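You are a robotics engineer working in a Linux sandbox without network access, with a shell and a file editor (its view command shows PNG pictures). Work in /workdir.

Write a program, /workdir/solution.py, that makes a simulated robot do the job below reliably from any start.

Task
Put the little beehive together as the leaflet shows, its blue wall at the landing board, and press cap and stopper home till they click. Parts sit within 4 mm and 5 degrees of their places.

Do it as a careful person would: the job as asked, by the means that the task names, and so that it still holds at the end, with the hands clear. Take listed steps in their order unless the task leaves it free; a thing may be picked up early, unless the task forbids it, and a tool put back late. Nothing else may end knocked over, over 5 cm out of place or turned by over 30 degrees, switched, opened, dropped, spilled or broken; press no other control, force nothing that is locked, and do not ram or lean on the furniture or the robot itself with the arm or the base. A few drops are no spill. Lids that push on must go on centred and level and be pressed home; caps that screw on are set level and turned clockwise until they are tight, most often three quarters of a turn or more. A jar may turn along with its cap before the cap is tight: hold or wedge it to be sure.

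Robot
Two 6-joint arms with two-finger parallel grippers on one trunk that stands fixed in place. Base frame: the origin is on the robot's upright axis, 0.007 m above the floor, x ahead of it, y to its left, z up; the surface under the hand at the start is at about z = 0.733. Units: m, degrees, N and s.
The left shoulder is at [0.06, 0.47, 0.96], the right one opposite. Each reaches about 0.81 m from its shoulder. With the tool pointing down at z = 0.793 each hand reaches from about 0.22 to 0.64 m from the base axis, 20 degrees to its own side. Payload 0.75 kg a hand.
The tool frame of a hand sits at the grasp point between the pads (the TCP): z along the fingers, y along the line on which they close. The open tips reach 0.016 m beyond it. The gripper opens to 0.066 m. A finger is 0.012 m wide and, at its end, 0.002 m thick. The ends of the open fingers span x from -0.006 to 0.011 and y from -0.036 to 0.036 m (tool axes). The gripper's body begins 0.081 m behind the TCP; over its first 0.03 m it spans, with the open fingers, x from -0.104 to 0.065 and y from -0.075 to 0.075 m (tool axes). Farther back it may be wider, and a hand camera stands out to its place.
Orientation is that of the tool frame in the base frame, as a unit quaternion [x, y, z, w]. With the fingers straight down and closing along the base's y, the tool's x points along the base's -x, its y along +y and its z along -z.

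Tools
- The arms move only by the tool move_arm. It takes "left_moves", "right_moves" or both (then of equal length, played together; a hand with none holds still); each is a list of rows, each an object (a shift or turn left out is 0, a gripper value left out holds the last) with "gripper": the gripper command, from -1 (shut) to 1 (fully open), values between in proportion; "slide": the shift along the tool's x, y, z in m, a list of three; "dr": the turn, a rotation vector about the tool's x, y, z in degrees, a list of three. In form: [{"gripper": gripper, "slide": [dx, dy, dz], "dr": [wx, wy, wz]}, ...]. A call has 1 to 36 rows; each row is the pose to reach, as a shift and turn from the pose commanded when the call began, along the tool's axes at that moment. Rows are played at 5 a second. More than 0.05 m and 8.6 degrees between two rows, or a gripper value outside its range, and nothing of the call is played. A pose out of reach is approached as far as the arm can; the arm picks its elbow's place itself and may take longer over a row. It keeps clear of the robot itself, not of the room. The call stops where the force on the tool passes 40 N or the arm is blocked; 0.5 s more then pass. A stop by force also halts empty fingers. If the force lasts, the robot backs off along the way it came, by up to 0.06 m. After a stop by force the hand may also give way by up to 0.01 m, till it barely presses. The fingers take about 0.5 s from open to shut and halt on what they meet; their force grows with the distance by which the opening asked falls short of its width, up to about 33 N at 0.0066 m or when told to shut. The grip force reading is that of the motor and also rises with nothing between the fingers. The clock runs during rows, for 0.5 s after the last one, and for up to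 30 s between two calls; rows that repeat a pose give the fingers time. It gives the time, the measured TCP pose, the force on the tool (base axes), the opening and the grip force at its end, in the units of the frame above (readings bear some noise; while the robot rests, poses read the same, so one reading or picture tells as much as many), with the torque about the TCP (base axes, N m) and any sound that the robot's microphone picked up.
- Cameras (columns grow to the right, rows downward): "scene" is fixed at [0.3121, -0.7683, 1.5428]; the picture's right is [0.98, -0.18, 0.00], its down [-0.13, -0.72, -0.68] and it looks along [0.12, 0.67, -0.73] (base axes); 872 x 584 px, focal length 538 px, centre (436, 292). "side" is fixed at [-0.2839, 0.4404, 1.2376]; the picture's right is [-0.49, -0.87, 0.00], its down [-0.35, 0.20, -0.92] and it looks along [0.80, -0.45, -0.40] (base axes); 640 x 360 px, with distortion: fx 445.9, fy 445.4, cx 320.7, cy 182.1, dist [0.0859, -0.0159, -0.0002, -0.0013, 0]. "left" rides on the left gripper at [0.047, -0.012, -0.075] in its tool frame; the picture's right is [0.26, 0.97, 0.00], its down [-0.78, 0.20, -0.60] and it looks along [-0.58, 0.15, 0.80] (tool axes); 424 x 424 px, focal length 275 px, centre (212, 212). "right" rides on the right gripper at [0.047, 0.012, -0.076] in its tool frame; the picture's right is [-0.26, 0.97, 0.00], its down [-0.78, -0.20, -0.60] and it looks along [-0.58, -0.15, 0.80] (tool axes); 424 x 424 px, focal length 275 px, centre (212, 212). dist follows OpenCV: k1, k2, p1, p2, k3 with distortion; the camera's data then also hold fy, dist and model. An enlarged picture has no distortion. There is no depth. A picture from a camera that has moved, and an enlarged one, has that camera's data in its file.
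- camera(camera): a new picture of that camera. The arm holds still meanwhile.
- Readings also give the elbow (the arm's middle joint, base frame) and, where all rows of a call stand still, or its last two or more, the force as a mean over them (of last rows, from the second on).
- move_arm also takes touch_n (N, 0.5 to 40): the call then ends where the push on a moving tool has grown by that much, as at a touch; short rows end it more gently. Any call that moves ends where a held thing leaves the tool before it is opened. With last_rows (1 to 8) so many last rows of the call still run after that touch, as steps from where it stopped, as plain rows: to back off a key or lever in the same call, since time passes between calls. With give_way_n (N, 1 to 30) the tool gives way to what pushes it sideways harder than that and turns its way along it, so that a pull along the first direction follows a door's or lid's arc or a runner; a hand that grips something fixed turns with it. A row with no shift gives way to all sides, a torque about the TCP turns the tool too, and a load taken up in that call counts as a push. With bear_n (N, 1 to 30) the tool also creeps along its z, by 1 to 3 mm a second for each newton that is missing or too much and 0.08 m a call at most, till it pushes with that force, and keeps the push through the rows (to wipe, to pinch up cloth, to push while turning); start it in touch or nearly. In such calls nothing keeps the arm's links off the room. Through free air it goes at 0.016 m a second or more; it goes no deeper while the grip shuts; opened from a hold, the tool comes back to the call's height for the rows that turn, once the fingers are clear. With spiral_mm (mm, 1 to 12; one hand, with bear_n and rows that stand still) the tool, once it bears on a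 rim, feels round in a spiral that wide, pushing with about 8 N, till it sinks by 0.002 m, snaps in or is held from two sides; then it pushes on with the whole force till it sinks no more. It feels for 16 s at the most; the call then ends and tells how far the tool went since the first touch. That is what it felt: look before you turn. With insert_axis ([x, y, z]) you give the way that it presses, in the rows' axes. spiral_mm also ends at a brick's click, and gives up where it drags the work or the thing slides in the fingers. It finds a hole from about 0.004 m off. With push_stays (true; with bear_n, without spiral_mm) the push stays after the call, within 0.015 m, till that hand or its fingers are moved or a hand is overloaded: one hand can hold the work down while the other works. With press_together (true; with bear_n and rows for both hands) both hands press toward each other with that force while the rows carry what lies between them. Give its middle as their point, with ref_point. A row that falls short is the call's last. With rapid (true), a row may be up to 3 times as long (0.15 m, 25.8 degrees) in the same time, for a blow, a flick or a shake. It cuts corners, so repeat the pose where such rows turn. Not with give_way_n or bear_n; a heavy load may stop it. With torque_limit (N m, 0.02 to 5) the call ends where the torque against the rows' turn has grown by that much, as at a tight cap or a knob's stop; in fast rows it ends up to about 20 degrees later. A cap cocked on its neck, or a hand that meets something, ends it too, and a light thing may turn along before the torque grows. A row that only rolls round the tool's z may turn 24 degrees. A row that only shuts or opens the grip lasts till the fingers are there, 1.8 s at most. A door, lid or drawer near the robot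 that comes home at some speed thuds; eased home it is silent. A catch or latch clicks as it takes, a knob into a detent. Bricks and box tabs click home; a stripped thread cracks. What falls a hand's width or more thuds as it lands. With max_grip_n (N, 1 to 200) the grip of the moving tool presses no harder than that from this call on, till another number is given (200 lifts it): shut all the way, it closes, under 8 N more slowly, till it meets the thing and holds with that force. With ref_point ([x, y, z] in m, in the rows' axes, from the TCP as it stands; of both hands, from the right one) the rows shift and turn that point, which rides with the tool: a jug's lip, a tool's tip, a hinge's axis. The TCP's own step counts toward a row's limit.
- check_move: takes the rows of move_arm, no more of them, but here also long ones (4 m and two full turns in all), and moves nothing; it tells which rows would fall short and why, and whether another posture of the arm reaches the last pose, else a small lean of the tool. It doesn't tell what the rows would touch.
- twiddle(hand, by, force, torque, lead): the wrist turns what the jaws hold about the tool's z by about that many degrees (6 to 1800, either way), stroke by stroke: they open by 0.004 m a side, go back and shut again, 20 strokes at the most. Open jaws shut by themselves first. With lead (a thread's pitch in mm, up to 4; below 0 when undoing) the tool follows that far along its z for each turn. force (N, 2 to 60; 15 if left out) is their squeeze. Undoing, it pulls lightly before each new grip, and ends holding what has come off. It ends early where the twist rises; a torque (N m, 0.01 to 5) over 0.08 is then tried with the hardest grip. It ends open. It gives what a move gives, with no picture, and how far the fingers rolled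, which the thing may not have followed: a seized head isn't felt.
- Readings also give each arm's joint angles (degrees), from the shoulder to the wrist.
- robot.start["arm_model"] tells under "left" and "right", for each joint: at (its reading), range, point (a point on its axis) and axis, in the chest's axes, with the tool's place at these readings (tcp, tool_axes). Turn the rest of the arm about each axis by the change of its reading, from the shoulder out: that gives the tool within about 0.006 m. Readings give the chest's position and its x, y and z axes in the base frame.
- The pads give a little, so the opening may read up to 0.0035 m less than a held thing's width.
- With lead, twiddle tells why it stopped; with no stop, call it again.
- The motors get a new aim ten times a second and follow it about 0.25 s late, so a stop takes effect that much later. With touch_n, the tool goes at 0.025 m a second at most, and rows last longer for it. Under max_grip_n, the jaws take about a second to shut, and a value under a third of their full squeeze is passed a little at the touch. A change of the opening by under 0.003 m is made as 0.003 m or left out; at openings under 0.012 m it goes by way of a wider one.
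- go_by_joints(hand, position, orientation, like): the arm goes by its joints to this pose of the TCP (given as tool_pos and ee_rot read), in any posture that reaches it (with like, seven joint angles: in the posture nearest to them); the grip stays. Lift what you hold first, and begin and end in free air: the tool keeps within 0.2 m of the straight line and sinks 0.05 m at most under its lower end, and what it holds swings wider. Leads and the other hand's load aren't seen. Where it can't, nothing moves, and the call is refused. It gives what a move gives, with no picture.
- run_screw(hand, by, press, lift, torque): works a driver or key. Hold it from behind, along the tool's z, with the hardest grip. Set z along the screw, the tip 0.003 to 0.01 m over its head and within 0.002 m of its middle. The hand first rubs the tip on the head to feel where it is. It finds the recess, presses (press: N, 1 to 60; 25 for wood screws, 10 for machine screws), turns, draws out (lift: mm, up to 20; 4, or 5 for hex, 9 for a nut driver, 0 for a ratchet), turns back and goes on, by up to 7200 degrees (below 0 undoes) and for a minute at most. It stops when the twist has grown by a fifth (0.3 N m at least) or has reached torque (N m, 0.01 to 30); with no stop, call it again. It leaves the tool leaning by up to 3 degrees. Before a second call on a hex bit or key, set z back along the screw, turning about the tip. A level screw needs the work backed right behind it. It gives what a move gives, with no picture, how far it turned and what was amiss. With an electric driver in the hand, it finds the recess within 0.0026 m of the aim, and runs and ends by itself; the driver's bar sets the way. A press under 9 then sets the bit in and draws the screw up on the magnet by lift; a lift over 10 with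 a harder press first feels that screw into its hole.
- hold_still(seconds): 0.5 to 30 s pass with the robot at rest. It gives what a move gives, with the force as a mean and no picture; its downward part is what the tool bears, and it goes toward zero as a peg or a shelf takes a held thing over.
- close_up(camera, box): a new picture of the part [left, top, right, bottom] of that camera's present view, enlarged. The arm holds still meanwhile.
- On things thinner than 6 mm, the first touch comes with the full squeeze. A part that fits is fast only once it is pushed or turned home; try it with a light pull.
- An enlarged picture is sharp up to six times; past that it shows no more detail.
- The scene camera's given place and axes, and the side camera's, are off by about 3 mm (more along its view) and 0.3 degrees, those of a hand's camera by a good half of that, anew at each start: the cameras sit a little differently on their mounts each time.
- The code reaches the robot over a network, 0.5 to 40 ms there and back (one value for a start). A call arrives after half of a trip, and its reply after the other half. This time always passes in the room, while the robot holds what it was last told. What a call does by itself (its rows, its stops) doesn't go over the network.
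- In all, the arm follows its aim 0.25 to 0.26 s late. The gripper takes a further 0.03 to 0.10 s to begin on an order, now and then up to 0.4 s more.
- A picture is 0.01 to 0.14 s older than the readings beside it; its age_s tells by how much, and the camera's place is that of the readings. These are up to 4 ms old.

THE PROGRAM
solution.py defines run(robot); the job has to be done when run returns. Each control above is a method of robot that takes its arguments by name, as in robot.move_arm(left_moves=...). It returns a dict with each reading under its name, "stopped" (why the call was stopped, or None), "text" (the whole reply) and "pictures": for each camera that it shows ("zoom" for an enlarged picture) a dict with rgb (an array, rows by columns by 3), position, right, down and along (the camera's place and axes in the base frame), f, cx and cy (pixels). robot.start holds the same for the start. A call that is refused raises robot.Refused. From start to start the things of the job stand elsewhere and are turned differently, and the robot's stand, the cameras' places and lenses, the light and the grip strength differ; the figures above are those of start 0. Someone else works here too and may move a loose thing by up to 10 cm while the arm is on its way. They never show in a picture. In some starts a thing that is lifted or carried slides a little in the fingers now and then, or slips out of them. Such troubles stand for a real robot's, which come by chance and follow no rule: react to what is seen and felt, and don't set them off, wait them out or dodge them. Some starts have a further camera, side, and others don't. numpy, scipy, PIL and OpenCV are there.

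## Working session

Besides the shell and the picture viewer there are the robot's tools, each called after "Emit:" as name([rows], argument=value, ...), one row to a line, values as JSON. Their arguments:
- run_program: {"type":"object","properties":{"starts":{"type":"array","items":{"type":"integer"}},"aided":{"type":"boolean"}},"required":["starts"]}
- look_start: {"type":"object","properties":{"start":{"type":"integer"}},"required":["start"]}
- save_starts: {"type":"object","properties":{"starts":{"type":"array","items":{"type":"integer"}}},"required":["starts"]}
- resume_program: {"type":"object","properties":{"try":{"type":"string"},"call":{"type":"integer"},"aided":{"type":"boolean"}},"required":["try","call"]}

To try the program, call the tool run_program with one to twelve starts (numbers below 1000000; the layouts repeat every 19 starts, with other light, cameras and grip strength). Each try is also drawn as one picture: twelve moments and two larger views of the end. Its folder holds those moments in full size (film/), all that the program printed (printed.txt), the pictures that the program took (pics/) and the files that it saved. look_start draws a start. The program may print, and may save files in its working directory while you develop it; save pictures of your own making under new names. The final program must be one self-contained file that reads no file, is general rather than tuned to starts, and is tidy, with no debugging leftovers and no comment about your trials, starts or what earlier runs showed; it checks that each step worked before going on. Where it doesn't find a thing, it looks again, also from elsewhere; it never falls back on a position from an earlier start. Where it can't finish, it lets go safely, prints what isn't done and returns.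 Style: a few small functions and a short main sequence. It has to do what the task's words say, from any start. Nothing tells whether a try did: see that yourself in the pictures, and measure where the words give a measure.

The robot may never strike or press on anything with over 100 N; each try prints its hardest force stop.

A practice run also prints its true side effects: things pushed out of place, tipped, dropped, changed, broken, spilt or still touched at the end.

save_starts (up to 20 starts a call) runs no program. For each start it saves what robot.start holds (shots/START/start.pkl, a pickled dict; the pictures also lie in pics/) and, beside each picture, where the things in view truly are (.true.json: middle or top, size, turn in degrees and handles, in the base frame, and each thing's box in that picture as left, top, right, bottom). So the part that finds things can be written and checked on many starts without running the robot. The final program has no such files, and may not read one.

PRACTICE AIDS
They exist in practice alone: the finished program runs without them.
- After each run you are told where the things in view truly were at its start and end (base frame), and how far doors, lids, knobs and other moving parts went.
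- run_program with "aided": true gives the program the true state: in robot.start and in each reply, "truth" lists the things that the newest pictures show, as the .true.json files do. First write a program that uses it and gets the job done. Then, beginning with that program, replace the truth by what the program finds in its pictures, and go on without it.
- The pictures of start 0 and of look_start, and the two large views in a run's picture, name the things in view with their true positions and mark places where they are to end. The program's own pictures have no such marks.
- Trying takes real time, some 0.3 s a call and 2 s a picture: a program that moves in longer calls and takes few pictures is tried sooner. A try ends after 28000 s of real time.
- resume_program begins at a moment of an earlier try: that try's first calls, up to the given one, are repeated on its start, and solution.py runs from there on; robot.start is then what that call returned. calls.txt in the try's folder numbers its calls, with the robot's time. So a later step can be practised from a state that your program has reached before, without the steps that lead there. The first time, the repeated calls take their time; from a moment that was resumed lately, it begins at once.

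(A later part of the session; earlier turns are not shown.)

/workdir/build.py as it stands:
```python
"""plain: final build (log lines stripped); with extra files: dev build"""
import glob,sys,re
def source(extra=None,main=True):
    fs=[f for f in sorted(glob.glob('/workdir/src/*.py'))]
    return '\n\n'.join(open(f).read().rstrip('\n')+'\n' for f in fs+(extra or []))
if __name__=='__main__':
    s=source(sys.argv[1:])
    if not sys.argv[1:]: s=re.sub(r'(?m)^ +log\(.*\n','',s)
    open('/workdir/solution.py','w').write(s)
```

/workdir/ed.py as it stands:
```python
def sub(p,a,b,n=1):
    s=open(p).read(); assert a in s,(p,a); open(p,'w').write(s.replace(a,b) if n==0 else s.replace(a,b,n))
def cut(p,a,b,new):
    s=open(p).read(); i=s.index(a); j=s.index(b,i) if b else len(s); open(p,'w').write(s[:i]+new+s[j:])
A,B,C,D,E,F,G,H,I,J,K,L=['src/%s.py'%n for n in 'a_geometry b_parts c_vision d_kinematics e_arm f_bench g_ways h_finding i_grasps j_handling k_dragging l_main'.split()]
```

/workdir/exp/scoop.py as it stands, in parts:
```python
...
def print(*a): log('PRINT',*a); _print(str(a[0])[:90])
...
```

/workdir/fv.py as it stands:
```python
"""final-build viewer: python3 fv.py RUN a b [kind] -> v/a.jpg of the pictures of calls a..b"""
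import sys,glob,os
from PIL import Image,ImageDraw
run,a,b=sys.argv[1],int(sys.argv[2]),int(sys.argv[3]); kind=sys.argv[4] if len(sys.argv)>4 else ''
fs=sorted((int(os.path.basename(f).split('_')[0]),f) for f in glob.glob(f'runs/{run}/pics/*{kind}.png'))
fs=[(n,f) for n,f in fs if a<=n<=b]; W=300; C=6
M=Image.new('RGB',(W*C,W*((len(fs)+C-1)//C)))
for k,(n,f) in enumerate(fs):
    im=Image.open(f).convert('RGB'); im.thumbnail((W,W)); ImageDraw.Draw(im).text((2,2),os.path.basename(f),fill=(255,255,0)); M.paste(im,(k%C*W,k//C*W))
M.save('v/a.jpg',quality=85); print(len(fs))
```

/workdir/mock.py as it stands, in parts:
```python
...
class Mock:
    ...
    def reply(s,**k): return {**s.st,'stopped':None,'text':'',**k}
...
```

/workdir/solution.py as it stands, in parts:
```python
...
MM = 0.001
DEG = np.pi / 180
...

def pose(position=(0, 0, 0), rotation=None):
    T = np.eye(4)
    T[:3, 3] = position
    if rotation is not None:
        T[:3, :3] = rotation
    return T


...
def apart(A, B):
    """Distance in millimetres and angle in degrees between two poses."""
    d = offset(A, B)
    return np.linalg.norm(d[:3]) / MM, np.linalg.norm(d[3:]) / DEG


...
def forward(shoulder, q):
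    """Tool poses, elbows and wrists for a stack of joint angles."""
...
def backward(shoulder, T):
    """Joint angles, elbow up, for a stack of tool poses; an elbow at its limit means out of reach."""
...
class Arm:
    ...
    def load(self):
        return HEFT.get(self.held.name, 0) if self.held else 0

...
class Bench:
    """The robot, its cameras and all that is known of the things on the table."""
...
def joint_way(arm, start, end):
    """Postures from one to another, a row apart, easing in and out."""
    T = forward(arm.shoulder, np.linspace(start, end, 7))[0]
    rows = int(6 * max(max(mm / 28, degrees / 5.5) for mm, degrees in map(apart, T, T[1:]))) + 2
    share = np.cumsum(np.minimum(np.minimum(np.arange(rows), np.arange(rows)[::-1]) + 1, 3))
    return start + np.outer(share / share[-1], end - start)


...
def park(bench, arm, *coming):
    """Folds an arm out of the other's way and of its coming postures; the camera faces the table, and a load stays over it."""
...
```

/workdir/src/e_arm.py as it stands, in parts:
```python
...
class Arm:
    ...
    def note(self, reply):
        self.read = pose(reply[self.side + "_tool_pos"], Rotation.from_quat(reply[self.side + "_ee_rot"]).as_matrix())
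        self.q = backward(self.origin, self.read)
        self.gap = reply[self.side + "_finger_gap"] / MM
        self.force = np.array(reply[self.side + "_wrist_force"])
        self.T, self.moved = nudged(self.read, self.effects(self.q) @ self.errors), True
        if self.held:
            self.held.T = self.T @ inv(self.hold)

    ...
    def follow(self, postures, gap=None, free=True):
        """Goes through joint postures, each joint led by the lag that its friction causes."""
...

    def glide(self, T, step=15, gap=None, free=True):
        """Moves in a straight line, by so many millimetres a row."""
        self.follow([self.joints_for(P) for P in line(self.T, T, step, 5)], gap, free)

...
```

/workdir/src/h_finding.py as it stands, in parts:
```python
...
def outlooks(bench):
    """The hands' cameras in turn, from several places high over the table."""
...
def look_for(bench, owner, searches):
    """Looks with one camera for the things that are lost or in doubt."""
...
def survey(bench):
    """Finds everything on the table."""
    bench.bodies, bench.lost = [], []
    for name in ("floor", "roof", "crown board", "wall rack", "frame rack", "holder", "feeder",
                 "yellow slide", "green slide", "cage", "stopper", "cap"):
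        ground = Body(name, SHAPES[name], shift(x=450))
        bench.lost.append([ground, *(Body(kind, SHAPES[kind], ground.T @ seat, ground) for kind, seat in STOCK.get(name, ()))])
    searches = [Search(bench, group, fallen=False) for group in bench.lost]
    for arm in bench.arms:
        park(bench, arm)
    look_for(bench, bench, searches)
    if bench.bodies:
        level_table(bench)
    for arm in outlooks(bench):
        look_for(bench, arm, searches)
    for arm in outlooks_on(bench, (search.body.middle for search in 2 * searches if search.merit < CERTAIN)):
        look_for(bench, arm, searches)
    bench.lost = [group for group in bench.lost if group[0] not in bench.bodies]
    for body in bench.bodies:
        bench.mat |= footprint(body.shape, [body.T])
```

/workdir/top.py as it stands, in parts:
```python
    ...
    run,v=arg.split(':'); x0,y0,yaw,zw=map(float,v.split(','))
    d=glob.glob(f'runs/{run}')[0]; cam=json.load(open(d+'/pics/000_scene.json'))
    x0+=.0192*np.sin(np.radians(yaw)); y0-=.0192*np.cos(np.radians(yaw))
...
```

View /workdir/v/a.jpg

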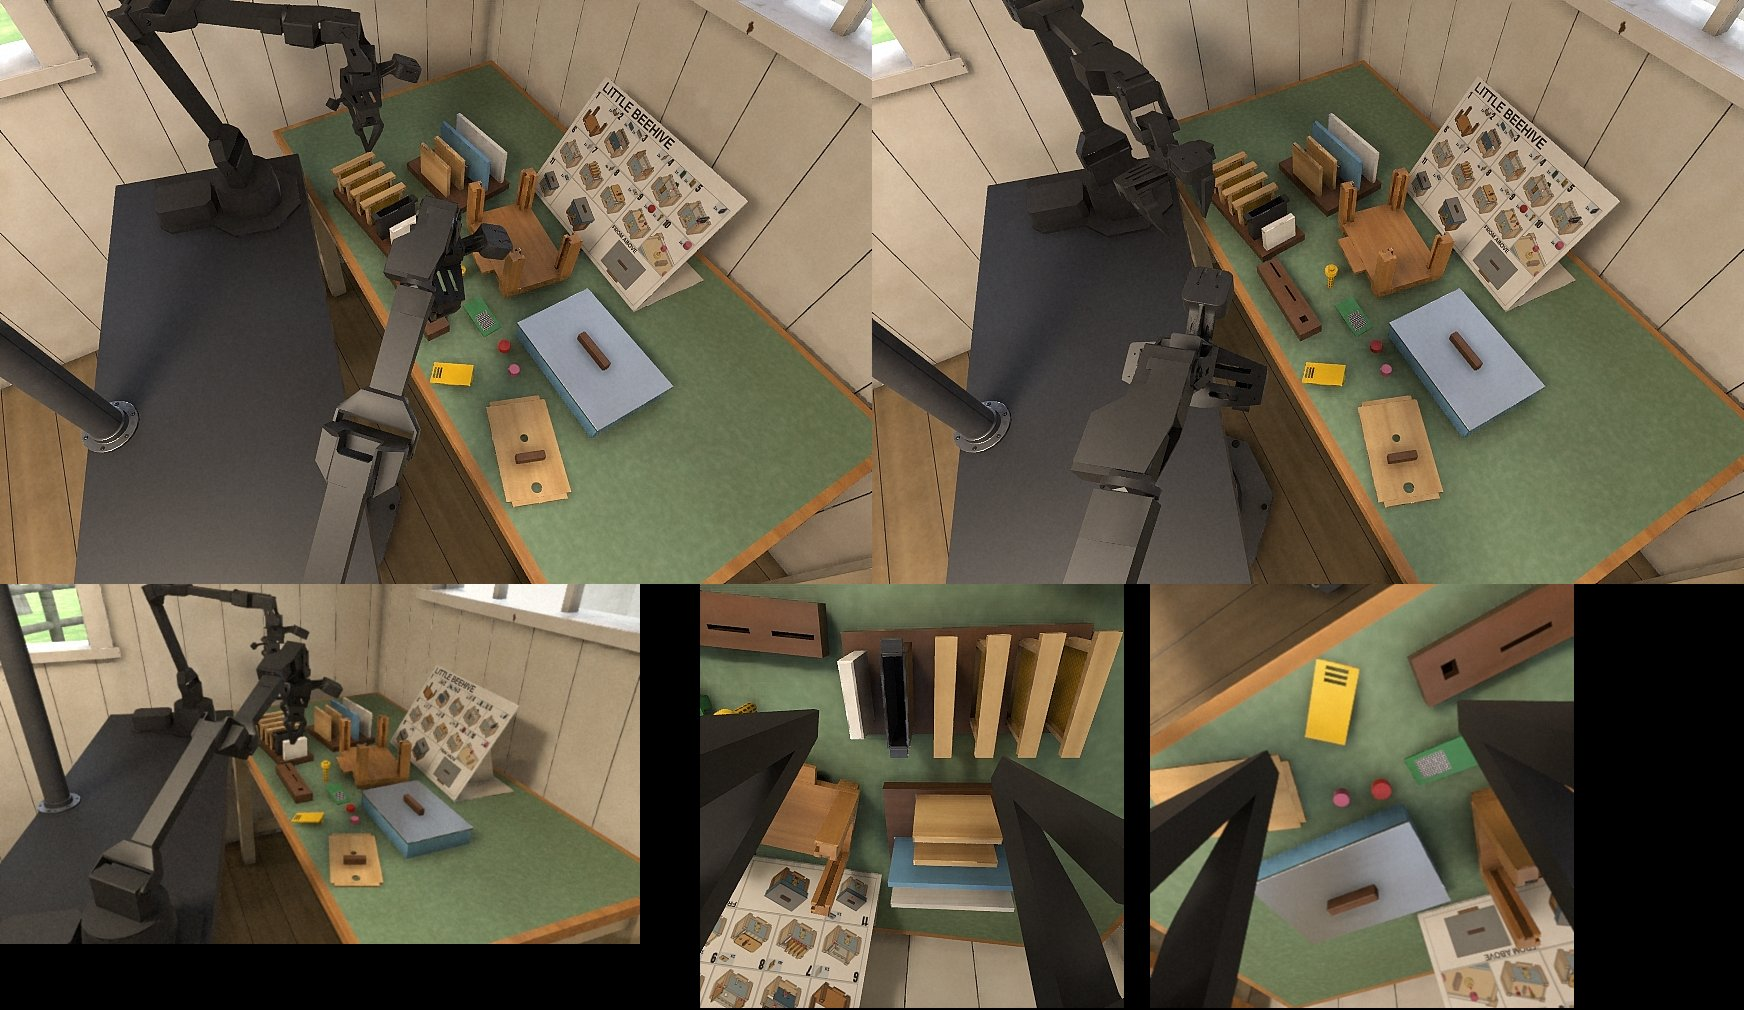

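```bash
cd /workdir && cat > exp/parktest.py <<'E'
def run(robot):
    bench=Bench(robot); mv=robot.move_arm
    np.set_printoptions(precision=1,suppress=True,linewidth=200)
    class R:
        def move_arm(s,**k):
            o=mv(**k); side=list(k)[0].split('_')[0]
            print(side,len(k[side+'_moves']),o['clock'],o[side+'_joint angles'],o[side+'_wrist_force'],(o['stopped'] or '')[:60],[l[:200] for l in o['text'].split('\n') if 'short' in l]); return o
    print(robot.start['right_joint angles'])
    for arm in bench.arms:
        arm.robot=R()
        for _ in range(6):
            try: park(bench,arm); break
            except Trouble: pass
E
python3 - <<'E'
import build,re
s=re.sub(r'(?m)^ +log\(.*\n','',build.source(['exp/parktest.py'])); open('solution.py','w').write(s)
import glob,json,os
d='runs/072_start211/pics/'
f0=json.load(open(d+'000_scene.json'))
for n,f in sorted((int(os.path.basename(f).split('_')[0]),f) for f in glob.glob(d+'*.json')):
    c=json.load(open(f))
    if c['position']==f0['position'] and c['f']/c['cx']<1.6*f0['f']/f0['cx']: print(n,f[-10:],round(c['f']/c['cx']/(f0['f']/f0['cx']),2),end='; ')
E
```

```text
0 scene.json 1.0; 4 scene.json 1.0; 8 _zoom.json 1.34; 15 _zoom.json -14.07; 17 _zoom.json -432.4; 18 _zoom.json -22.94; 19 _zoom.json -13.27; 21 _zoom.json -14.02; 24 _zoom.json -13.21; 25 _zoom.json -6.6; Traceback (most recent call last):
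  File "<stdin>", line 8, in <module>
ZeroDivisionError: float division by zero
```

Emit:
run_program(starts=[210], aided=true)

```text
start 210: the program ran to its end; ended at 17 s after 5 calls; force stops 0; side effects: none; picture: runs/074_start210/film.png
truly, at the start (base frame, m): hive floor middle [0.597, 0.237, 0.816], turned -86.0 degrees; blue front wall middle [0.569, 0.512, 0.807], turned -70.0 degrees; white back wall middle [0.616, 0.529, 0.807], turned -70.0 degrees; end wall middle [0.526, 0.496, 0.807], turned -70.0 degrees; end wall middle [0.487, 0.482, 0.807], turned -70.0 degrees; yellow entrance slide middle [0.383, -0.024, 0.752], turned 63.0 degrees; green vent slide middle [0.479, 0.088, 0.752], turned -163.0 degrees; comb frame middle [0.299, 0.531, 0.797], turned -70.0 degrees; comb frame middle [0.314, 0.49, 0.797], turned -70.0 degrees; comb frame middle [0.329, 0.449, 0.797], turned -70.0 degrees; comb frame middle [0.345, 0.407, 0.797], turned -70.0 degrees; black feeder middle [0.361, 0.363, 0.797], turned -70.0 degrees; sugar slab middle [0.377, 0.32, 0.793], turned -70.0 degrees; crown board middle [0.471, -0.195, 0.76], turned -97.0 degrees; queen cage middle [0.457, 0.179, 0.784], turned 165.0 degrees; hive roof middle [0.646, -0.07, 0.783], turned -77.0 degrees
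truly, at the end (base frame, m): hive floor middle [0.597, 0.237, 0.816], turned -86.0 degrees; blue front wall middle [0.569, 0.512, 0.807], turned -70.0 degrees; white back wall middle [0.616, 0.529, 0.807], turned -70.0 degrees; end wall middle [0.526, 0.496, 0.807], turned -70.0 degrees; end wall middle [0.487, 0.482, 0.807], turned -70.0 degrees; yellow entrance slide middle [0.383, -0.024, 0.752], turned 63.0 degrees; green vent slide middle [0.479, 0.088, 0.752], turned -163.0 degrees; comb frame middle [0.299, 0.531, 0.797], turned -70.0 degrees; comb frame middle [0.314, 0.49, 0.797], turned -70.0 degrees; comb frame middle [0.329, 0.449, 0.797], turned -70.0 degrees; comb frame middle [0.345, 0.407, 0.797], turned -70.0 degrees; black feeder middle [0.361, 0.363, 0.797], turned -70.0 degrees; sugar slab middle [0.377, 0.32, 0.793], turned -70.0 degrees; crown board middle [0.471, -0.195, 0.76], turned -97.0 degrees; queen cage middle [0.457, 0.179, 0.784], turned 165.0 degrees; hive roof middle [0.646, -0.07, 0.783], turned -77.0 degrees
[58.3, 57.6, 0.0, 11.0, 0.0, 113.4, 58.2]
left 14 3.4 [66.0, -12.7, 0.0, 103.3, -0.3, 72.5, -0.1] [-1.8, 4.4, -3.3]  []
right 33 5.8 [58.9, 59.2, 0.0, 8.9, -0.1, 120.0, 52.4] [5.9, 10.4, 7.3] stopped in row 10 (right hand): the arm was blocked; the com []
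right 31 7.6 [59.1, 59.1, 0.0, 9.0, 0.1, 122.4, 49.7] [3.8, 6.5, 4.4] stopped in row 7 (right hand): the arm was blocked; the comm []
right 32 9.8 [59.7, 60.1, 0.0, 8.9, -0.2, 125.3, 45.0] [9.1, 13.8, 5.5] stopped in row 9 (right hand): the arm was blocked; the comm []
right 32 16.9 [66.5, -14.5, 0.0, 103.6, -0.3, 71.5, 0.4] [2.3, 5.2, 2.8]  []
```

```bash
cd /workdir; python3 - <<'E'
import glob,json,os,pickle
L=[]
for f in glob.glob('shots/*/start.pkl'):
    s=pickle.load(open(f,'rb')); L+=[(s[h+'_joint angles'][3],f.split('/')[1],h) for h in('left','right')]
print(len(L)//2,sorted(L)[:8])
d='runs/072_start211/pics/'
f0=json.load(open(d+'000_scene.json'))
for n,f in sorted((int(os.path.basename(f).split('_')[0]),f) for f in glob.glob(d+'*.json')):
    c=json.load(open(f))
    if c['position']==f0['position'] and c['f']<1.7*f0['f']: print(n,f[-10:],round(c['f']/f0['f'],2),end='; ')
E
cat src/j_handling.py
```

```text
100 [(22.4, '1', 'right'), (24.8, '58', 'right'), (29.9, '2', 'left'), (36.6, '39', 'right'), (38.7, '45', 'right'), (39.4, '21', 'left'), (43.3, '78', 'left'), (44.7, '40', 'left')]
0 scene.json 1.0; 4 scene.json 1.0; 192 _zoom.json 1.05; 279 _zoom.json 1.61; 289 _zoom.json 1.61; # ---------------------------------------------------------------- taking and passing on

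def opening(bench, part, tool, width):
    """The finger gap that leaves the most room both inside and outside the fingers."""
    gaps = np.minimum(width + np.arange(5, 28, 2), 66)
    balls = placed(tool, hand_balls(gaps))
    outside, own = room(balls, bench.obstacles(part)) / MM, room(balls, [part] if part else []) / MM
    inside = (gaps - width) / 2 - 2 * (np.maximum.accumulate(own) - own)
    return gaps[np.argmax(np.minimum(outside + 1, inside) + gaps / 50)]


def swings(arm, hold):
    """The poses that a part may have come to by sliding and swinging between the fingers."""
    return [arm.T @ shift(*PINCH) @ turn("y", swing) @ shift(z=min(abs(swing), 3)) @ shift(*-PINCH) @ inv(hold)
            for swing in (0, -15, 15, -32, 32, -50, 50, -70, 70)]


def find_in_hand(bench, arm, hold):
    """Looks how the held part has swung, and if need be how far it was pushed in between the fingers; gives its support."""
    part = arm.held
    support = look_among(bench, part, [part.T, *swings(arm, hold)])
    if support[0] > 0.24:
        return support
    holds = [arm.grasp @ shift(x, 0, z) for x in (-12, 12) for z in (0, 20, 40, 60) if z * MM < part.shape.radius]
    return look_among(bench, part, [part.T, *(T for hold in holds for T in swings(arm, hold))])


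def confirm(bench, part, points=None, scale=1.0):
    """Looks at a part, and complains if it or a thing near it does not show where it should be."""
    before = part.base.hold if part.base in bench.arms else None
    support = bench.look(part, points, scale)
    if bench.wary and scale > 2 - part.fallen and mistaken(bench, part, *support[part]):
        raise Trouble(f"the {part.name} is not as it seemed")
    if before is not None:
        slipped = lambda *most: np.greater(apart(before @ shift(*PINCH), part.base.hold @ shift(*PINCH)), most).any()
        if slipped(4, 6) or support[part][1] > 30 and support[part][0] < (0.28 if part.shape.radius > 0.03 else 0.2):
            support[part] = find_in_hand(bench, part.base, before)
        if slipped(8, 8) and bench.wary:
            raise Trouble(f"the {part.name} has shifted in the fingers")
    near = [body for body in bench.resting(part)
            if not body.base and np.linalg.norm(body.middle - part.middle) < body.shape.radius + 0.15]
    for body in (part, *near):
        if astray(support[body]) and astray(bench.look(body, scale=4)[body]) and bench.wary:
            body.doubts += 1
            raise Trouble(f"the {body.name} is not where it was")


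def locate(bench, part, guesses):
    look_among(bench, part, guesses)
    confirm(bench, part, scale=2)


def pinch(bench, arm, part, k, lean=0):
    """Brings the open fingers round a part by one of its grasps, looking on the way, and shuts them."""
    grasps = grasps_of(part.name)
    grasp, width = grasps.askew(lean)[k], grasps.spans(lean)[k]
    gap = opening(bench, part, part.T @ grasp, width)
    part.misses.append(grasp)
    travel(bench, arm, part.T @ grasp @ shift(z=-50), gap)
    confirm(bench, part, scale=3)
    arm.glide(part.T @ grasp @ shift(z=-22))
    confirm(bench, part, around(apply(part.T @ grasp, PINCH * MM), 30))
    arm.settle(part.T @ grasp @ shift(z=-20), [PINCH * MM], (gap - width) / 4 + 0.5, 3)
    arm.glide(part.T @ grasp, 8, free=False)
    if arm.settle(part.T @ grasp, [PINCH * MM], 1.5, 4, free=False) > 4:
        raise Trouble(f"the fingers do not get round the {part.name}")
    arm.grip(0)
    if grasps.width[k] and not max(grasps.width[k] - 4, 0.8) < arm.gap < width + 3:
        arm.grip(gap)
        if len(part.misses) > 2 and part in bench.loose():
            let_go(bench, arm, part)
            bench.lose(part)
        raise Trouble(f"the fingers missed the {part.name}")
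    part.misses.pop()
    if racked(part) and lean:
        slant = lean_of(part) + lean
        part.T = leaning(part, np.clip(slant, -8, 8))
        arm.glide(part.T @ grasps.askew(slant - lean_of(part))[k], 4, free=False)


def seize(arm, part, k):
    """Notes that the part is now in the hand, with the pinched place squarely between the fingers."""
    at = grasps_of(part.name).at[k]
    A = inv(arm.T) @ part.T @ at
    swing = Rotation.align_vectors([(0, np.sign(A[1, 1]), 0)], [A[:3, 1]])[0].as_rotvec()
    arm.held, arm.hold, part.base = part, at @ inv(nudged(A, np.r_[0, -A[1, 3], 0, swing])), arm
    arm.grasp = arm.hold


def let_go(bench, arm, part):
    """Opens the fingers as far as there is room, and draws them back."""
    arm.held = None
    arm.grip(opening(bench, part, arm.T, arm.gap + 1))
    arm.glide(arm.T @ shift(z=-32), 10)


def lift_clear(bench, arm, least=LIFT):
    """Raises the hand by at least so much if it can, and on till its load is free of the things about it."""
    if arm.held and (under := TRUNK.shape.high - arm.held.corners.min(0))[::2].min() > 0:
        arm.glide(shift(under[0] / MM + 8, 0, 3) @ arm.T, 6, free=False)  # the trunk overhangs the table
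    tools = np.array([shift(z=height) for height in range(0, 140, 12)]) @ arm.T
    postures = backward(arm.shoulder, tools)
    tools = tools[:max(np.isfinite(np.cumsum(strain(postures))).sum(), (postures[:3, 2] > 22 * DEG).sum(), 1)]
    tools = tools[min(least // 12, len(tools) - 1):]
    spare = room(placed(tools @ inv(arm.hold), arm.held.shape.balls), bench.obstacles(), 20 * MM) if arm.held else 0
    if least or np.argmax(spare):
        arm.glide(tools[np.argmax(spare)], 6, free=False)


def take(bench, arm, part, k, lean):
    """Picks a part up with one of its grasps; if what it stood in comes along, it is put back."""
    pinch(bench, arm, part, k, lean)
    base, rest, low = part.base, part.T, arm.T
    seize(arm, part, k)
    lift_clear(bench, arm)
    if base and astray(bench.look(base)[base]):
        arm.glide(low, 4, free=False)
        part.base, part.T, part.misses = base, rest, [*part.misses, arm.hold]
        let_go(bench, arm, part)
        raise Trouble(f"the {part.name} sticks in the {base.name}")
    confirm(bench, part, scale=2)
    lift_clear(bench, arm, 0)


def hand_over(bench, giver, onward):
    """Passes a part to the other hand, which takes it by the grasp that is best for what follows."""
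    part, taker = giver.held, bench.other(giver)
    k, meeting = plan_meeting(bench, giver, onward)
    park(bench, taker)
    travel(bench, giver, meeting)
    pinch(bench, taker, part, k)
    seize(taker, part, k)
    let_go(bench, giver, part)
    park(bench, giver)
    return taker


def fetch(bench, part, place):
    """Gets a part into a hand that can set it in its place."""
    grasps = grasps_of(part.name)
    if part.base not in bench.arms:
        confirm(bench, part, scale=3)
        face_arms(bench, part)
        onward = onward_costs(bench, part, place, 3)
        picks = {arm: pick_costs(bench, arm, part) for arm in bench.arms}
        arm = min(bench.arms, key=lambda arm: (picks[arm][0] + onward[arm]).min())
        costs = picks[arm][0] + onward[arm]
        if not np.isfinite(costs.min()):
            bench.urgency *= 2
            raise Trouble(f"the {part.name} is out of reach")
        park(bench, bench.other(arm))
        take(bench, arm, part, costs.argmin(), picks[arm][1][costs.argmin()])
    for later in (2, 1, 0, 0):
        arm = part.base
        onward = onward_costs(bench, part, place, later)[bench.other(arm)]
        direct = place_costs(bench, arm, part, place, arm.hold[None], np.array([arm.gap]))[0][0]
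        if direct + grasps.slippage_cost(arm.hold) <= HAND_OVER_COST + 1 + (grasps.beside(arm.hold, arm.gap) + onward).min():
            break
        hand_over(bench, arm, onward)
    return part.base


# ---------------------------------------------------------------- setting parts in

def put_down(bench, arm, place):
    """Sets the held part on the table."""
    part = arm.held
    seat = place.poses()[place_costs(bench, arm, part, place, arm.hold[None], np.array([arm.gap]))[1][0]]
    travel(bench, arm, shift(z=place.entry + HOVER) @ seat @ arm.hold)
    confirm(bench, part, scale=3)
    arm.glide(shift(z=-2) @ seat @ arm.hold, 4, free=False)
    arm.ease()
    part.base, part.T = None, seat
    let_go(bench, arm, part)
    confirm(bench, part, scale=3)


def bear_down(arm, limit):
    """Pushes straight down, ever harder, till there is a click or the force reaches the limit, and eases off again."""
    rest, ordered, torque = arm.aim, backward(arm.origin, arm.aim), -arm.lever(arm.q)[2]
    for newtons in range(3, 48, 3):
        if arm.clicked or np.linalg.norm(arm.force) > limit:
            break
        arm.send(line(arm.aim, forward(arm.origin, ordered + newtons * torque / STIFFNESS)[0], 4, 2))
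        log('press', newtons, arm.force, arm.T[:3, 3] * 1e3)
    arm.send(line(arm.aim, rest, 10, 4))


def top_of(part, aside=0):
    """The point of a part's surface straight over its middle, or over a point beside that."""
    column = np.r_[part.middle + aside, 0] + np.outer(np.arange(60, -60, -0.25) * MM, (0, 0, 1, 0))
    return column[np.argmax(room(column[:, None], [part]) <= 0), :3]


def touch_top(bench, arm, part, attitude, aside=0):
    """Sets the tips of the shut fingers on top of a part."""
    above = lambda height: shift(z=height) @ pose(top_of(part, aside), attitude) @ shift(*-PINCH)
    travel(bench, arm, above(25))
    arm.grip(0)
    confirm(bench, part, scale=2)
    arm.settle(above(8), [PINCH * MM], 1.5, 4)
    arm.glide(above(0), 3, free=False)


class Insertion:
    """The way of a held part into the seat that suits the hand best."""

    def __init__(self, bench, arm, place):
        self.bench, self.arm, self.place, self.part = bench, arm, place, arm.held
        self.choice = place_costs(bench, arm, arm.held, place, arm.hold[None], np.array([arm.gap]))[1][0]

    @property
    def seat(self):
        return self.place.poses()[self.choice]

    def tool(self, height):
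        return shift(z=height) @ self.seat @ self.place.lean @ self.arm.hold

    def feet(self):
        """How far the part's feet are from where they belong (mm)."""
        return (apply(self.part.T, self.place.feet) - apply(self.seat, self.place.feet)) / MM

    def approach(self):
        travel(self.bench, self.arm, shift(z=self.place.entry + HOVER) @ self.seat @ self.place.stand_off @ self.arm.hold)
        confirm(self.bench, self.part, scale=3)
        if self.place.entry > self.place.mouth:
            self.arm.settle(self.tool(self.place.entry + 6), apply(inv(self.arm.hold), [(0, 0, 0)]), (1.5, 1.5, 5), 3)
            self.arm.glide(self.tool(self.place.entry - 24), 6, free=False)
            confirm(self.bench, self.part, scale=2)

    def enter(self):
        """Tries the mouth, aiming against each miss, till the part's feet are in."""
        arm, mouth, aim = self.arm, self.place.mouth, np.zeros(2)
        chamfer = 4.5 if mouth > 20 else 3.2
        look = lambda: confirm(self.bench, self.part, around(apply(shift(z=mouth) @ self.seat, self.place.feet), 22))
        for attempt in range(8):
            aside = shift(*aim + self.bench.random.normal(size=2) * 0.2 * max(attempt - 2, 0))
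            arm.glide(aside @ self.tool(mouth + 5), 10)
            look()
            arm.settle(aside @ self.tool(mouth + 3), apply(inv(arm.hold), self.place.feet), (0.7, 0.7, 2))
            arm.glide(aside @ self.tool(mouth - 8), 3, free=False)
            look()
            log('   mouth', offset(self.seat, self.part.T) * SC, self.feet()[:, 2].max() - mouth, aside[:2, 3] * 1e3)
            if arm.clicked or self.feet()[:, 2].max() < mouth - chamfer and np.abs(self.feet()[:, :2]).max() < 4:
                return
            aim = np.clip(0.6 * (aim - self.feet()[:, :2].mean(0)), -1.5, 1.5)
        raise Trouble(f"the {self.part.name} does not go in")

    def sink(self):
        """Lowers the part to its seat, or to where it may drop the rest of the way; where it sticks, it is eased and aimed anew."""
        arm, drop = self.arm, self.place.drop
        for beyond in (2, 4, 7, 12):
            arm.glide(self.tool(drop - beyond), 8, free=False)
            confirm(self.bench, self.part)
            height = self.feet()[:, 2].max()
            log('   down', offset(self.seat, self.part.T) * SC, self.arm.force, height)
            if arm.clicked or height < 1.2 * drop + 3 + 3 * self.place.clicks or beyond == 12:
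                break
            arm.glide(self.tool(height + 3), 4, free=False)
            arm.settle(self.tool(height + 2), apply(inv(arm.hold), self.place.feet), (0.7, 0.7, 3), 4, free=False)

    def check(self):
        """Looks whether the part that was let go has stayed, from elsewhere too if it hardly shows."""
        bench, part = self.bench, self.part
        if self.arm.thudded:
            bench.lose(part)
            raise Trouble(f"the {part.name} has fallen")
        guesses = [self.seat, *line(self.seat, part.T, 12, 90)]
        if look_among(bench, part, guesses, [self.seat])[1] < 50 or not self.place.holds(part):
            park(bench, self.arm)
            for _ in outlooks_on(bench, [part.middle]):
                look_among(bench, part, guesses, [self.seat])
                confirm(bench, part, scale=0.5)
        confirm(bench, part, scale=0.5)


def set_in(bench, arm, place):
    """Lowers the held part into its place, presses it home if it is one that clicks, and lets it go."""
    part, way = arm.held, Insertion(bench, arm, place)
    way.approach()
    way.enter()
    way.sink()
    if place.clicks:
        bear_down(arm, 27)
    part.base, arm.thudded, attitude = place.base, False, arm.T[:3, :3]
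    let_go(bench, arm, part)
    way.check()
    if place.clicks and not arm.clicked:
        touch_top(bench, arm, part, attitude)
        bear_down(arm, 36)
        arm.glide(shift(z=30) @ arm.T)
        way.check()
        arm.clicked |= abs(way.feet()[:, 2].mean()) < 0.6  # it lies as low as only a part that has snapped does
    log('   SEATED', part.name, (inv(way.seat) @ part.T)[:3, 3] * 1e3, offset(way.seat, part.T)[3:] / DEG, arm.clicked)
    if not place.holds(part) or place.clicks and not arm.clicked:
        raise Trouble(f"the {part.name} does not sit right")
```

```bash
cd /workdir && python3 fv.py 072_start211 172 195; awk '$1>=120 && $1<=185 {printf "%s@%s%s ", $1,$2,($4=="move_arm"?"M":"")}' runs/072_start211/calls.txt
```

```text
14
120@118.1 121@118.2 122@118.3 123@119.0 124@119.1 125@122.7M 126@122.8 127@122.8 128@122.9 129@124.2M 130@124.3 131@124.3 132@124.4 133@125.9M 134@127.0M 135@128.2M 136@132.5M 137@132.5 138@132.6 139@133.0 140@133.1 141@133.1 142@134.6M 143@140.0M 144@140.0 145@140.1 146@140.1 147@140.2 148@141.6M 149@141.6 150@141.7 151@141.7 152@141.8 153@143.1M 154@143.8M 155@144.5M 156@145.9M 157@145.9 158@146.0 159@146.1 160@146.1 161@148.7M 162@149.6M 163@153.4M 164@153.4 165@153.5 166@153.6 167@153.6 168@155.1 169@155.2 170@155.3 171@160.8M 172@160.8 173@160.9 174@171.1M 175@171.1 176@171.2 177@171.2 178@171.3 179@172.6M 180@172.6 181@172.7 182@172.7 183@172.8 184@174.2M 185@174.9M 
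```

View /workdir/v/a.jpg

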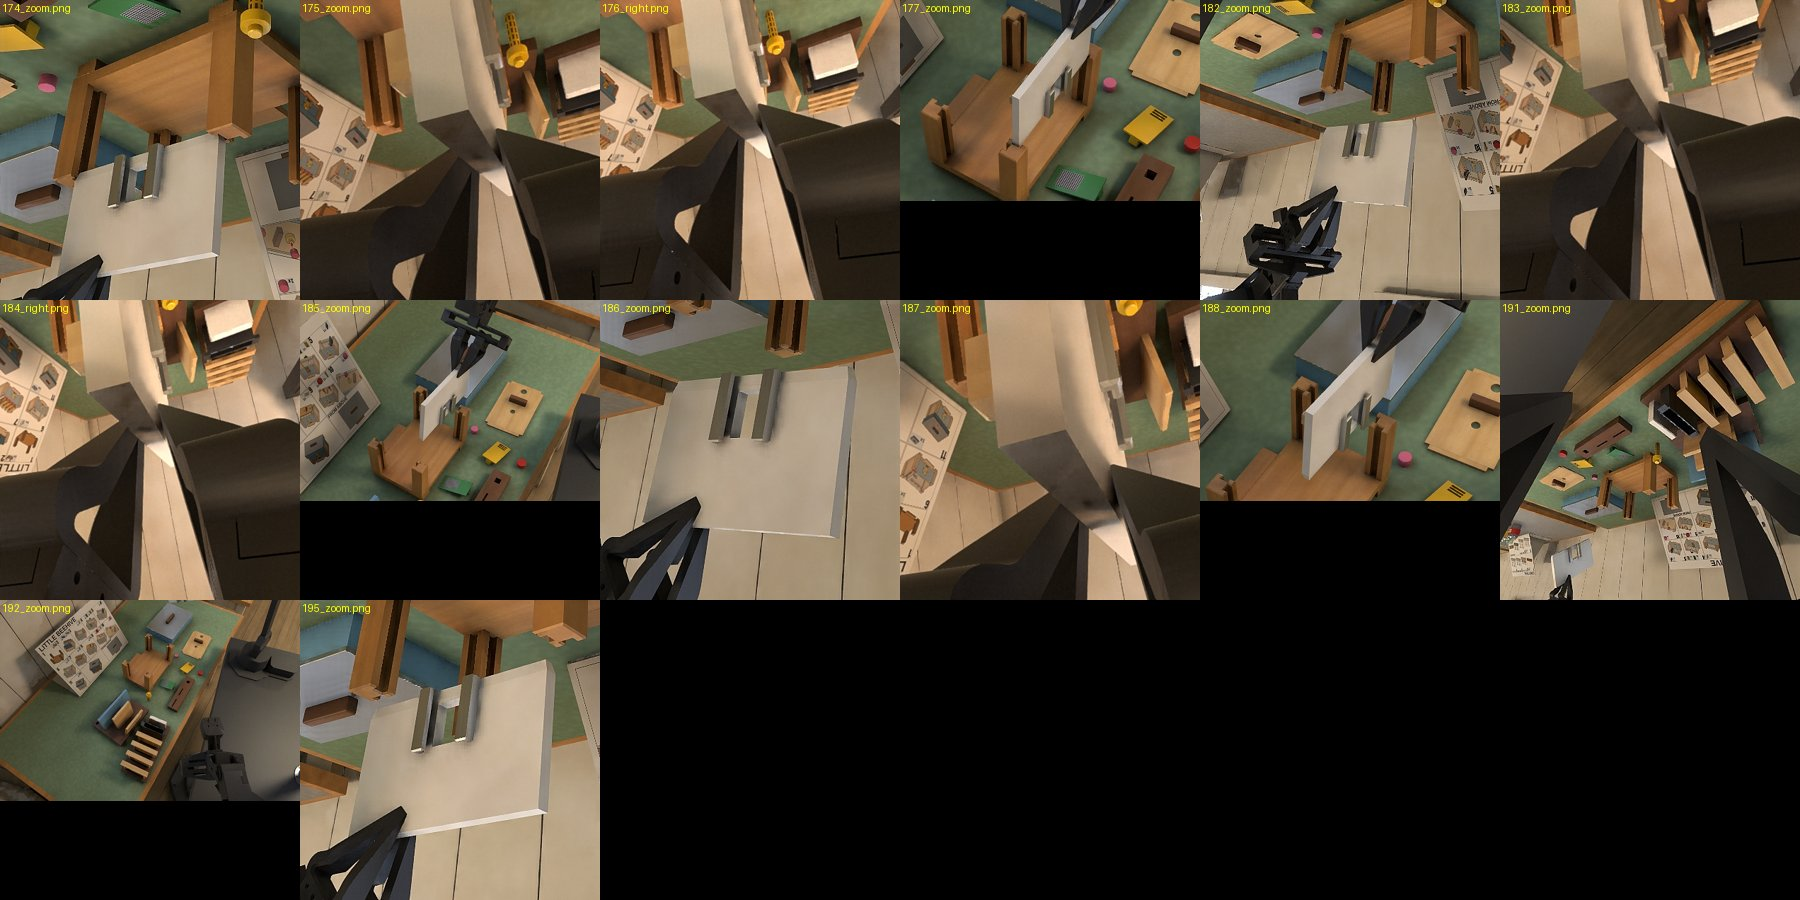

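```bash
cd /workdir && cat > /tmp/e.py <<'E'
from ed import *
sub('src/e_arm.py','''        self.gap = reply[self.side + "_finger_gap"] / MM
''','''        self.angles, self.gap = reply[self.side + "_joint angles"], reply[self.side + "_finger_gap"] / MM
''')
sub('src/e_arm.py','''    def glide(self, T, step=15''','''    def bend_elbow(self):
        """Raises the hand out of full stretch by the joints, since rows may bend a straight elbow the wrong way."""
        change = np.array([0, -22, 35, 0, -13, 0])
        T = forward(self.origin, self.q + change * DEG)[0]
        self.note(self.robot.go_by_joints(hand=self.side, position=T[:3, 3].tolist(), like=(self.angles + np.insert(change, 2, 0)).tolist(),
                                          orientation=Rotation.from_matrix(T[:3, :3]).as_quat().tolist()))
        self.aim = T

    def glide(self, T, step=15''')
sub('src/h_finding.py','''    bench.bodies, bench.lost = [], []
''','''    bench.bodies, bench.lost, groups = [], [], []
''')
sub('src/h_finding.py','''        bench.lost.append([ground, *(Body''','''        groups.append([ground, *(Body''')
sub('src/h_finding.py','''fallen=False) for group in bench.lost]
    for arm in bench.arms:
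''','''fallen=False) for group in groups]
    for arm in bench.arms:
        if arm.q[2] < 20 * DEG:
            arm.bend_elbow()
''')
sub('src/h_finding.py','''        look_for(bench, arm, searches)
    bench.lost = [group for group in bench.lost if''','''        look_for(bench, arm, searches)
    bench.lost = [group for group in groups if''')
sub('exp/parktest.py','''        arm.robot=R()
''','''        if arm.q[2]<20*DEG:
            arm.bend_elbow(); print('bent',arm.angles,apart(arm.aim,arm.read),arm.read[:3,3]*1e3)
        arm.robot=R()
''')
open('exp/parktest.py','a').write('''        print('aim-read',apart(arm.aim,arm.read),(backward(arm.origin,arm.aim)-arm.q)/DEG)
    for arm in outlooks(bench): print('aim-read',apart(arm.aim,arm.read),(backward(arm.origin,arm.aim)-arm.q)/DEG)
''')
import build,re
open('solution.py','w').write(re.sub(r'(?m)^ +log\(.*\n','',build.source(['exp/parktest.py'])))
E
PYTHONPATH=$PYTHONPATH:/workdir python3 /tmp/e.py; diff -r src old/src_ctx18b | grep -c '^[<>]'
```

```text
20
```

Emit:
run_program(starts=[210], aided=true)

```text
start 210: the program crashed; ended at 12 s after 9 calls; force stops 0; side effects: none; picture: runs/075_start210/film.png
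truly, at the start (base frame, m): hive floor middle [0.597, 0.237, 0.816], turned -86.0 degrees; blue front wall middle [0.569, 0.512, 0.807], turned -70.0 degrees; white back wall middle [0.616, 0.529, 0.807], turned -70.0 degrees; end wall middle [0.526, 0.496, 0.807], turned -70.0 degrees; end wall middle [0.487, 0.482, 0.807], turned -70.0 degrees; yellow entrance slide middle [0.383, -0.024, 0.752], turned 63.0 degrees; green vent slide middle [0.479, 0.088, 0.752], turned -163.0 degrees; comb frame middle [0.299, 0.531, 0.797], turned -70.0 degrees; comb frame middle [0.314, 0.49, 0.797], turned -70.0 degrees; comb frame middle [0.329, 0.449, 0.797], turned -70.0 degrees; comb frame middle [0.345, 0.407, 0.797], turned -70.0 degrees; black feeder middle [0.361, 0.363, 0.797], turned -70.0 degrees; sugar slab middle [0.377, 0.32, 0.793], turned -70.0 degrees; crown board middle [0.471, -0.195, 0.76], turned -97.0 degrees; queen cage middle [0.457, 0.179, 0.784], turned 165.0 degrees; hive roof middle [0.646, -0.07, 0.783], turned -77.0 degrees
truly, at the end (base frame, m): hive floor middle [0.597, 0.237, 0.816], turned -86.0 degrees; blue front wall middle [0.569, 0.512, 0.807], turned -70.0 degrees; white back wall middle [0.616, 0.529, 0.807], turned -70.0 degrees; end wall middle [0.526, 0.496, 0.807], turned -70.0 degrees; end wall middle [0.487, 0.482, 0.807], turned -70.0 degrees; yellow entrance slide middle [0.383, -0.024, 0.752], turned 63.0 degrees; green vent slide middle [0.479, 0.088, 0.752], turned -163.0 degrees; comb frame middle [0.299, 0.531, 0.797], turned -70.0 degrees; comb frame middle [0.314, 0.49, 0.797], turned -70.0 degrees; comb frame middle [0.329, 0.449, 0.797], turned -70.0 degrees; comb frame middle [0.345, 0.407, 0.797], turned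 -70.0 degrees; black feeder middle [0.361, 0.363, 0.797], turned -70.0 degrees; sugar slab middle [0.377, 0.32, 0.793], turned -70.0 degrees; crown board middle [0.471, -0.195, 0.76], turned -97.0 degrees; queen cage middle [0.457, 0.179, 0.784], turned 165.0 degrees; hive roof middle [0.646, -0.07, 0.783], turned -77.0 degrees
 8.0 [58.4, 61.5, 0.0, 10.1, 0.0, 124.1, 58.0] [0.3, -1.0, -4.4]  ['right hand out of reach, approached as far as the arm can: row 2 (row 2: the arm is stretched; short by 0.004 m and 1.0 degrees)']
right 36 9.0 [58.4, 61.1, 0.0, 10.3, 0.0, 124.3, 58.1] [-0.4, -0.5, -1.8]  ['right hand out of reach, approached as far as the arm can: row 2 (row 2: the arm is stretched; short by 0.004 m and 1.0 degrees)']
right 36 9.9 [58.3, 60.8, 0.0, 9.4, 0.0, 124.7, 57.8] [2.1, 1.4, 2.3]  ['right hand out of reach, approached as far as the arm can: row 2 (row 2: joint 5 at its end (1 is at the shoulder); short by 0.004 m and 1.0 degrees)']
right 36 11.2 [58.3, 62.2, 0.0, 9.1, -0.1, 125.3, 57.7] [5.0, 8.6, 2.8]  ['right hand out of reach, approached as far as the arm can: row 4 (row 4: joint 5 at its end (1 is at the shoulder); short by 0.005 m and 1.0 degrees)']
aim-read (np.float64(46.53230556962698), np.float64(9.17377501057209)) [  0.1 -14.8  18.2   0.1 -12.6  -0.4]
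right 36 12.5 [58.3, 62.3, 0.0, 9.1, 0.0, 125.3, 57.3] [3.6, 6.5, 2.9]  ['right hand out of reach, approached as far as the arm can: row 3 (row 3: the arm is stretched; short by 0.004 m and 1.0 degrees)']
Traceback (most recent call last):
  File "solution.py", line 2907, in run
    for arm in outlooks(bench): print('aim-read',apart(arm.aim,arm.read),(backward(arm.origin,arm.aim)-arm.q)/DEG)
               ~~~~~~~~^^^^^^^
  File "solution.py", line 1559, in outlooks
    travel(bench, arm, forward(arm.shoulder, np.array([inward * waist, pitch, elbow, 0, bend, inward * roll]) * DEG)[0], 66)
    ~~~~~~^^^^^^^^^^^^^^^^^^^^^^^^^^^^^^^^^^^^^^^^^^^^^^^^^^^^^^^^^^^^^^^^^^^^^^^^^^^^^^^^^^^^^^^^^^^^^^^^^^^^^^^^^^^^^^^^^^
  File "solution.py", line 1246, in travel
    wend(bench, arm, T, gap)
    ~~~~^^^^^^^^^^^^^^^^^^^^
  File "solution.py", line 1227, in wend
    arm.follow(np.vstack([joint_way(arm, a, b) for a, b in zip(stations, stations[1:])]), gap)
    ~~~~~~~~~~^^^^^^^^^^^^^^^^^^^^^^^^^^^^^^^^^^^^^^^^^^^^^^^^^^^^^^^^^^^^^^^^^^^^^^^^^^^^^^^^
  File "solution.py", line 831, in follow
    self.send(aims[1:], gap)
    ~~~~~~~~~^^^^^^^^^^^^^^^
  File "solution.py", line 816, in send
    raise Trouble(reply["stopped"] or f"the {self.side} hand falls short")
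<run_path>.Trouble: the right hand falls short
```

```bash
cd /workdir && head -6 runs/075_start210/printed.txt | cut -c1-260; cat runs/075_start210/calls.txt | head -4
```

```text
[58.3, 57.6, 0.0, 11.0, 0.0, 113.4, 58.2]
left 14 3.4 [66.2, -12.6, 0.0, 103.2, -0.5, 72.5, 0.2] [-1.6, 4.2, -3.3]  []
aim-read (np.float64(5.2630171912830335), np.float64(1.042355351752329)) [ 0.2  0.3 -0.6 -0.6 -0.6  0.5]
bent [58.1, 60.6, 0.0, 8.9, 0.0, 124.5, 58.3] (np.float64(46.816411908595526), np.float64(12.022455128570755)) [336.2 -25.4 966.7]
right 36 6.2 [58.2, 61.5, 0.0, 8.9, 0.0, 125.0, 58.3] [3.6, 6.1, 1.5]  ['right hand out of reach, approached as far as the arm can: row 2 (row 2: joint 5 at its end (1 is at the shoulder); short by 0.005 m and 1.0 degrees)']
right 36 7.1 [58.2, 61.5, 0.0, 9.0, -0.1, 125.2, 58.1] [5.8, 7.9, 4.2]  ['right hand out of reach, approached as far as the arm can: row 2 (row 2: joint 5 at its end (1 is at the shoulder); short by 0.004 m and 1.0 degrees)']
1 3.4 s move_arm
2 5.2 s go_by_joints
3 6.2 s move_arm
4 7.1 s move_arm
```

```bash
cd /workdir && cat > exp/parktest.py <<'E'
def run(robot):
    bench=Bench(robot); arm=bench.arms[1]
    np.set_printoptions(precision=1,suppress=True,linewidth=200)
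    print(robot.start['arm_model']['right']['range'])
    park(bench,bench.arms[0])
    for q in ([58,-13,103,0,72,0],[58,10,85,0,85,58],[30,-5,90,0,95,0]):
        T=forward(arm.origin,np.array(q)*DEG)[0]
        try:
            o=robot.go_by_joints(hand='right',position=T[:3,3].tolist(),orientation=Rotation.from_matrix(T[:3,:3]).as_quat().tolist(),like=np.insert(q,2,0).astype(float).tolist())
            arm.note(o); print(o['clock'],arm.angles,np.array(apart(arm.read,T)),[l[:300] for l in o['text'].split('\n') if l and not l.startswith(('clock','left_','right_','chest'))])
        except robot.Refused as e: print('refused',e)
E
python3 - <<'E'
import build,re
open('solution.py','w').write(re.sub(r'(?m)^ +log\(.*\n','',build.source(['exp/parktest.py'])))
E
```

```text
(no output)
```

Emit:
run_program(starts=[210], aided=true)

```text
start 210: the program ran to its end; ended at 9 s after 4 calls; force stops 0; side effects: none; picture: runs/076_start210/film.png
truly, at the start (base frame, m): hive floor middle [0.597, 0.237, 0.816], turned -86.0 degrees; blue front wall middle [0.569, 0.512, 0.807], turned -70.0 degrees; white back wall middle [0.616, 0.529, 0.807], turned -70.0 degrees; end wall middle [0.526, 0.496, 0.807], turned -70.0 degrees; end wall middle [0.487, 0.482, 0.807], turned -70.0 degrees; yellow entrance slide middle [0.383, -0.024, 0.752], turned 63.0 degrees; green vent slide middle [0.479, 0.088, 0.752], turned -163.0 degrees; comb frame middle [0.299, 0.531, 0.797], turned -70.0 degrees; comb frame middle [0.314, 0.49, 0.797], turned -70.0 degrees; comb frame middle [0.329, 0.449, 0.797], turned -70.0 degrees; comb frame middle [0.345, 0.407, 0.797], turned -70.0 degrees; black feeder middle [0.361, 0.363, 0.797], turned -70.0 degrees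; sugar slab middle [0.377, 0.32, 0.793], turned -70.0 degrees; crown board middle [0.471, -0.195, 0.76], turned -97.0 degrees; queen cage middle [0.457, 0.179, 0.784], turned 165.0 degrees; hive roof middle [0.646, -0.07, 0.783], turned -77.0 degrees
truly, at the end (base frame, m): hive floor middle [0.597, 0.237, 0.816], turned -86.0 degrees; blue front wall middle [0.569, 0.512, 0.807], turned -70.0 degrees; white back wall middle [0.616, 0.529, 0.807], turned -70.0 degrees; end wall middle [0.526, 0.496, 0.807], turned -70.0 degrees; end wall middle [0.487, 0.482, 0.807], turned -70.0 degrees; yellow entrance slide middle [0.383, -0.024, 0.752], turned 63.0 degrees; green vent slide middle [0.479, 0.088, 0.752], turned -163.0 degrees; comb frame middle [0.299, 0.531, 0.797], turned -70.0 degrees; comb frame middle [0.314, 0.49, 0.797], turned -70.0 degrees; comb frame middle [0.329, 0.449, 0.797], turned -70.0 degrees; comb frame middle [0.345, 0.407, 0.797], turned -70.0 degrees; black feeder middle [0.361, 0.363, 0.797], turned -70.0 degrees; sugar slab middle [0.377, 0.32, 0.793], turned -70.0 degrees; crown board middle [0.471, -0.195, 0.76], turned -97.0 degrees; queen cage middle [0.457, 0.179, 0.784], turned 165.0 degrees; hive roof middle [0.646, -0.07, 0.783], turned -77.0 degrees
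[[-175.0, 175.0], [-104.0, 70.0], [0.0, 0.0], [2.0, 178.0], [-175.0, 175.0], [-105.0, 126.0], [-175.0, 175.0]]
5.5 [58.1, 50.8, 0.0, 9.1, 0.0, 125.1, 21.7] [160.7  31.4] ['stops so far: 1', 'stopped (right hand): the arm was blocked; the commanded pose is now the measured one']
7.7 [58.0, 11.7, 0.0, 84.5, 0.1, 85.2, 57.5] [10.   1.6] ['stops so far: 1']
9.2 [30.3, -3.5, 0.0, 89.8, -0.1, 95.0, 0.0] [8.7 1.2] ['stops so far: 1']
```

```bash
cd /workdir && cp old/src_ctx18b/e_arm.py src/ && cat > exp/parktest.py <<'E'
def run(robot):
    bench=Bench(robot); mv=robot.move_arm
    np.set_printoptions(precision=1,suppress=True,linewidth=200)
    class R:
        def move_arm(s,**k):
            o=mv(**k); side=list(k)[0].split('_')[0]
            print(tag,o[side+'_joint angles'][1::2],(o['stopped'] or '')[:10],'short' in o['text']); return o
    park(bench,bench.arms[0]); arm=bench.arms[1]; arm.robot=R()
    for trial in range(5):
        try:
            if trial:
                tag='out'; arm.follow(joint_way(arm,arm.q,np.array([40,44,11.5,0,112,0])*DEG),free=False)
                tag='wrong'; arm.follow([arm.q-np.array([0,0,0,0,3*trial,0])*DEG],free=False)
        except Trouble: pass
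        try:
            tag='bend'; arm.bend_elbow(); tag='park'; park(bench,arm)
        except Trouble: pass
E
cat > /tmp/e.py <<'E'
from ed import *
sub('src/e_arm.py','''    def glide(self, T, step=15''','''    def bend_elbow(self):
        """Leaves full stretch; the hand tips down meanwhile, or the robot may bend the straight elbow the wrong way."""
        self.follow([self.q + np.array([0, -10, 22, 0, 0, 0]) * DEG], free=False)

    def glide(self, T, step=15''')
import build,re
open('solution.py','w').write(re.sub(r'(?m)^ +log\(.*\n','',build.source(['exp/parktest.py'])))
E
PYTHONPATH=$PYTHONPATH:/workdir python3 /tmp/e.py
```

```text
(no output)
```

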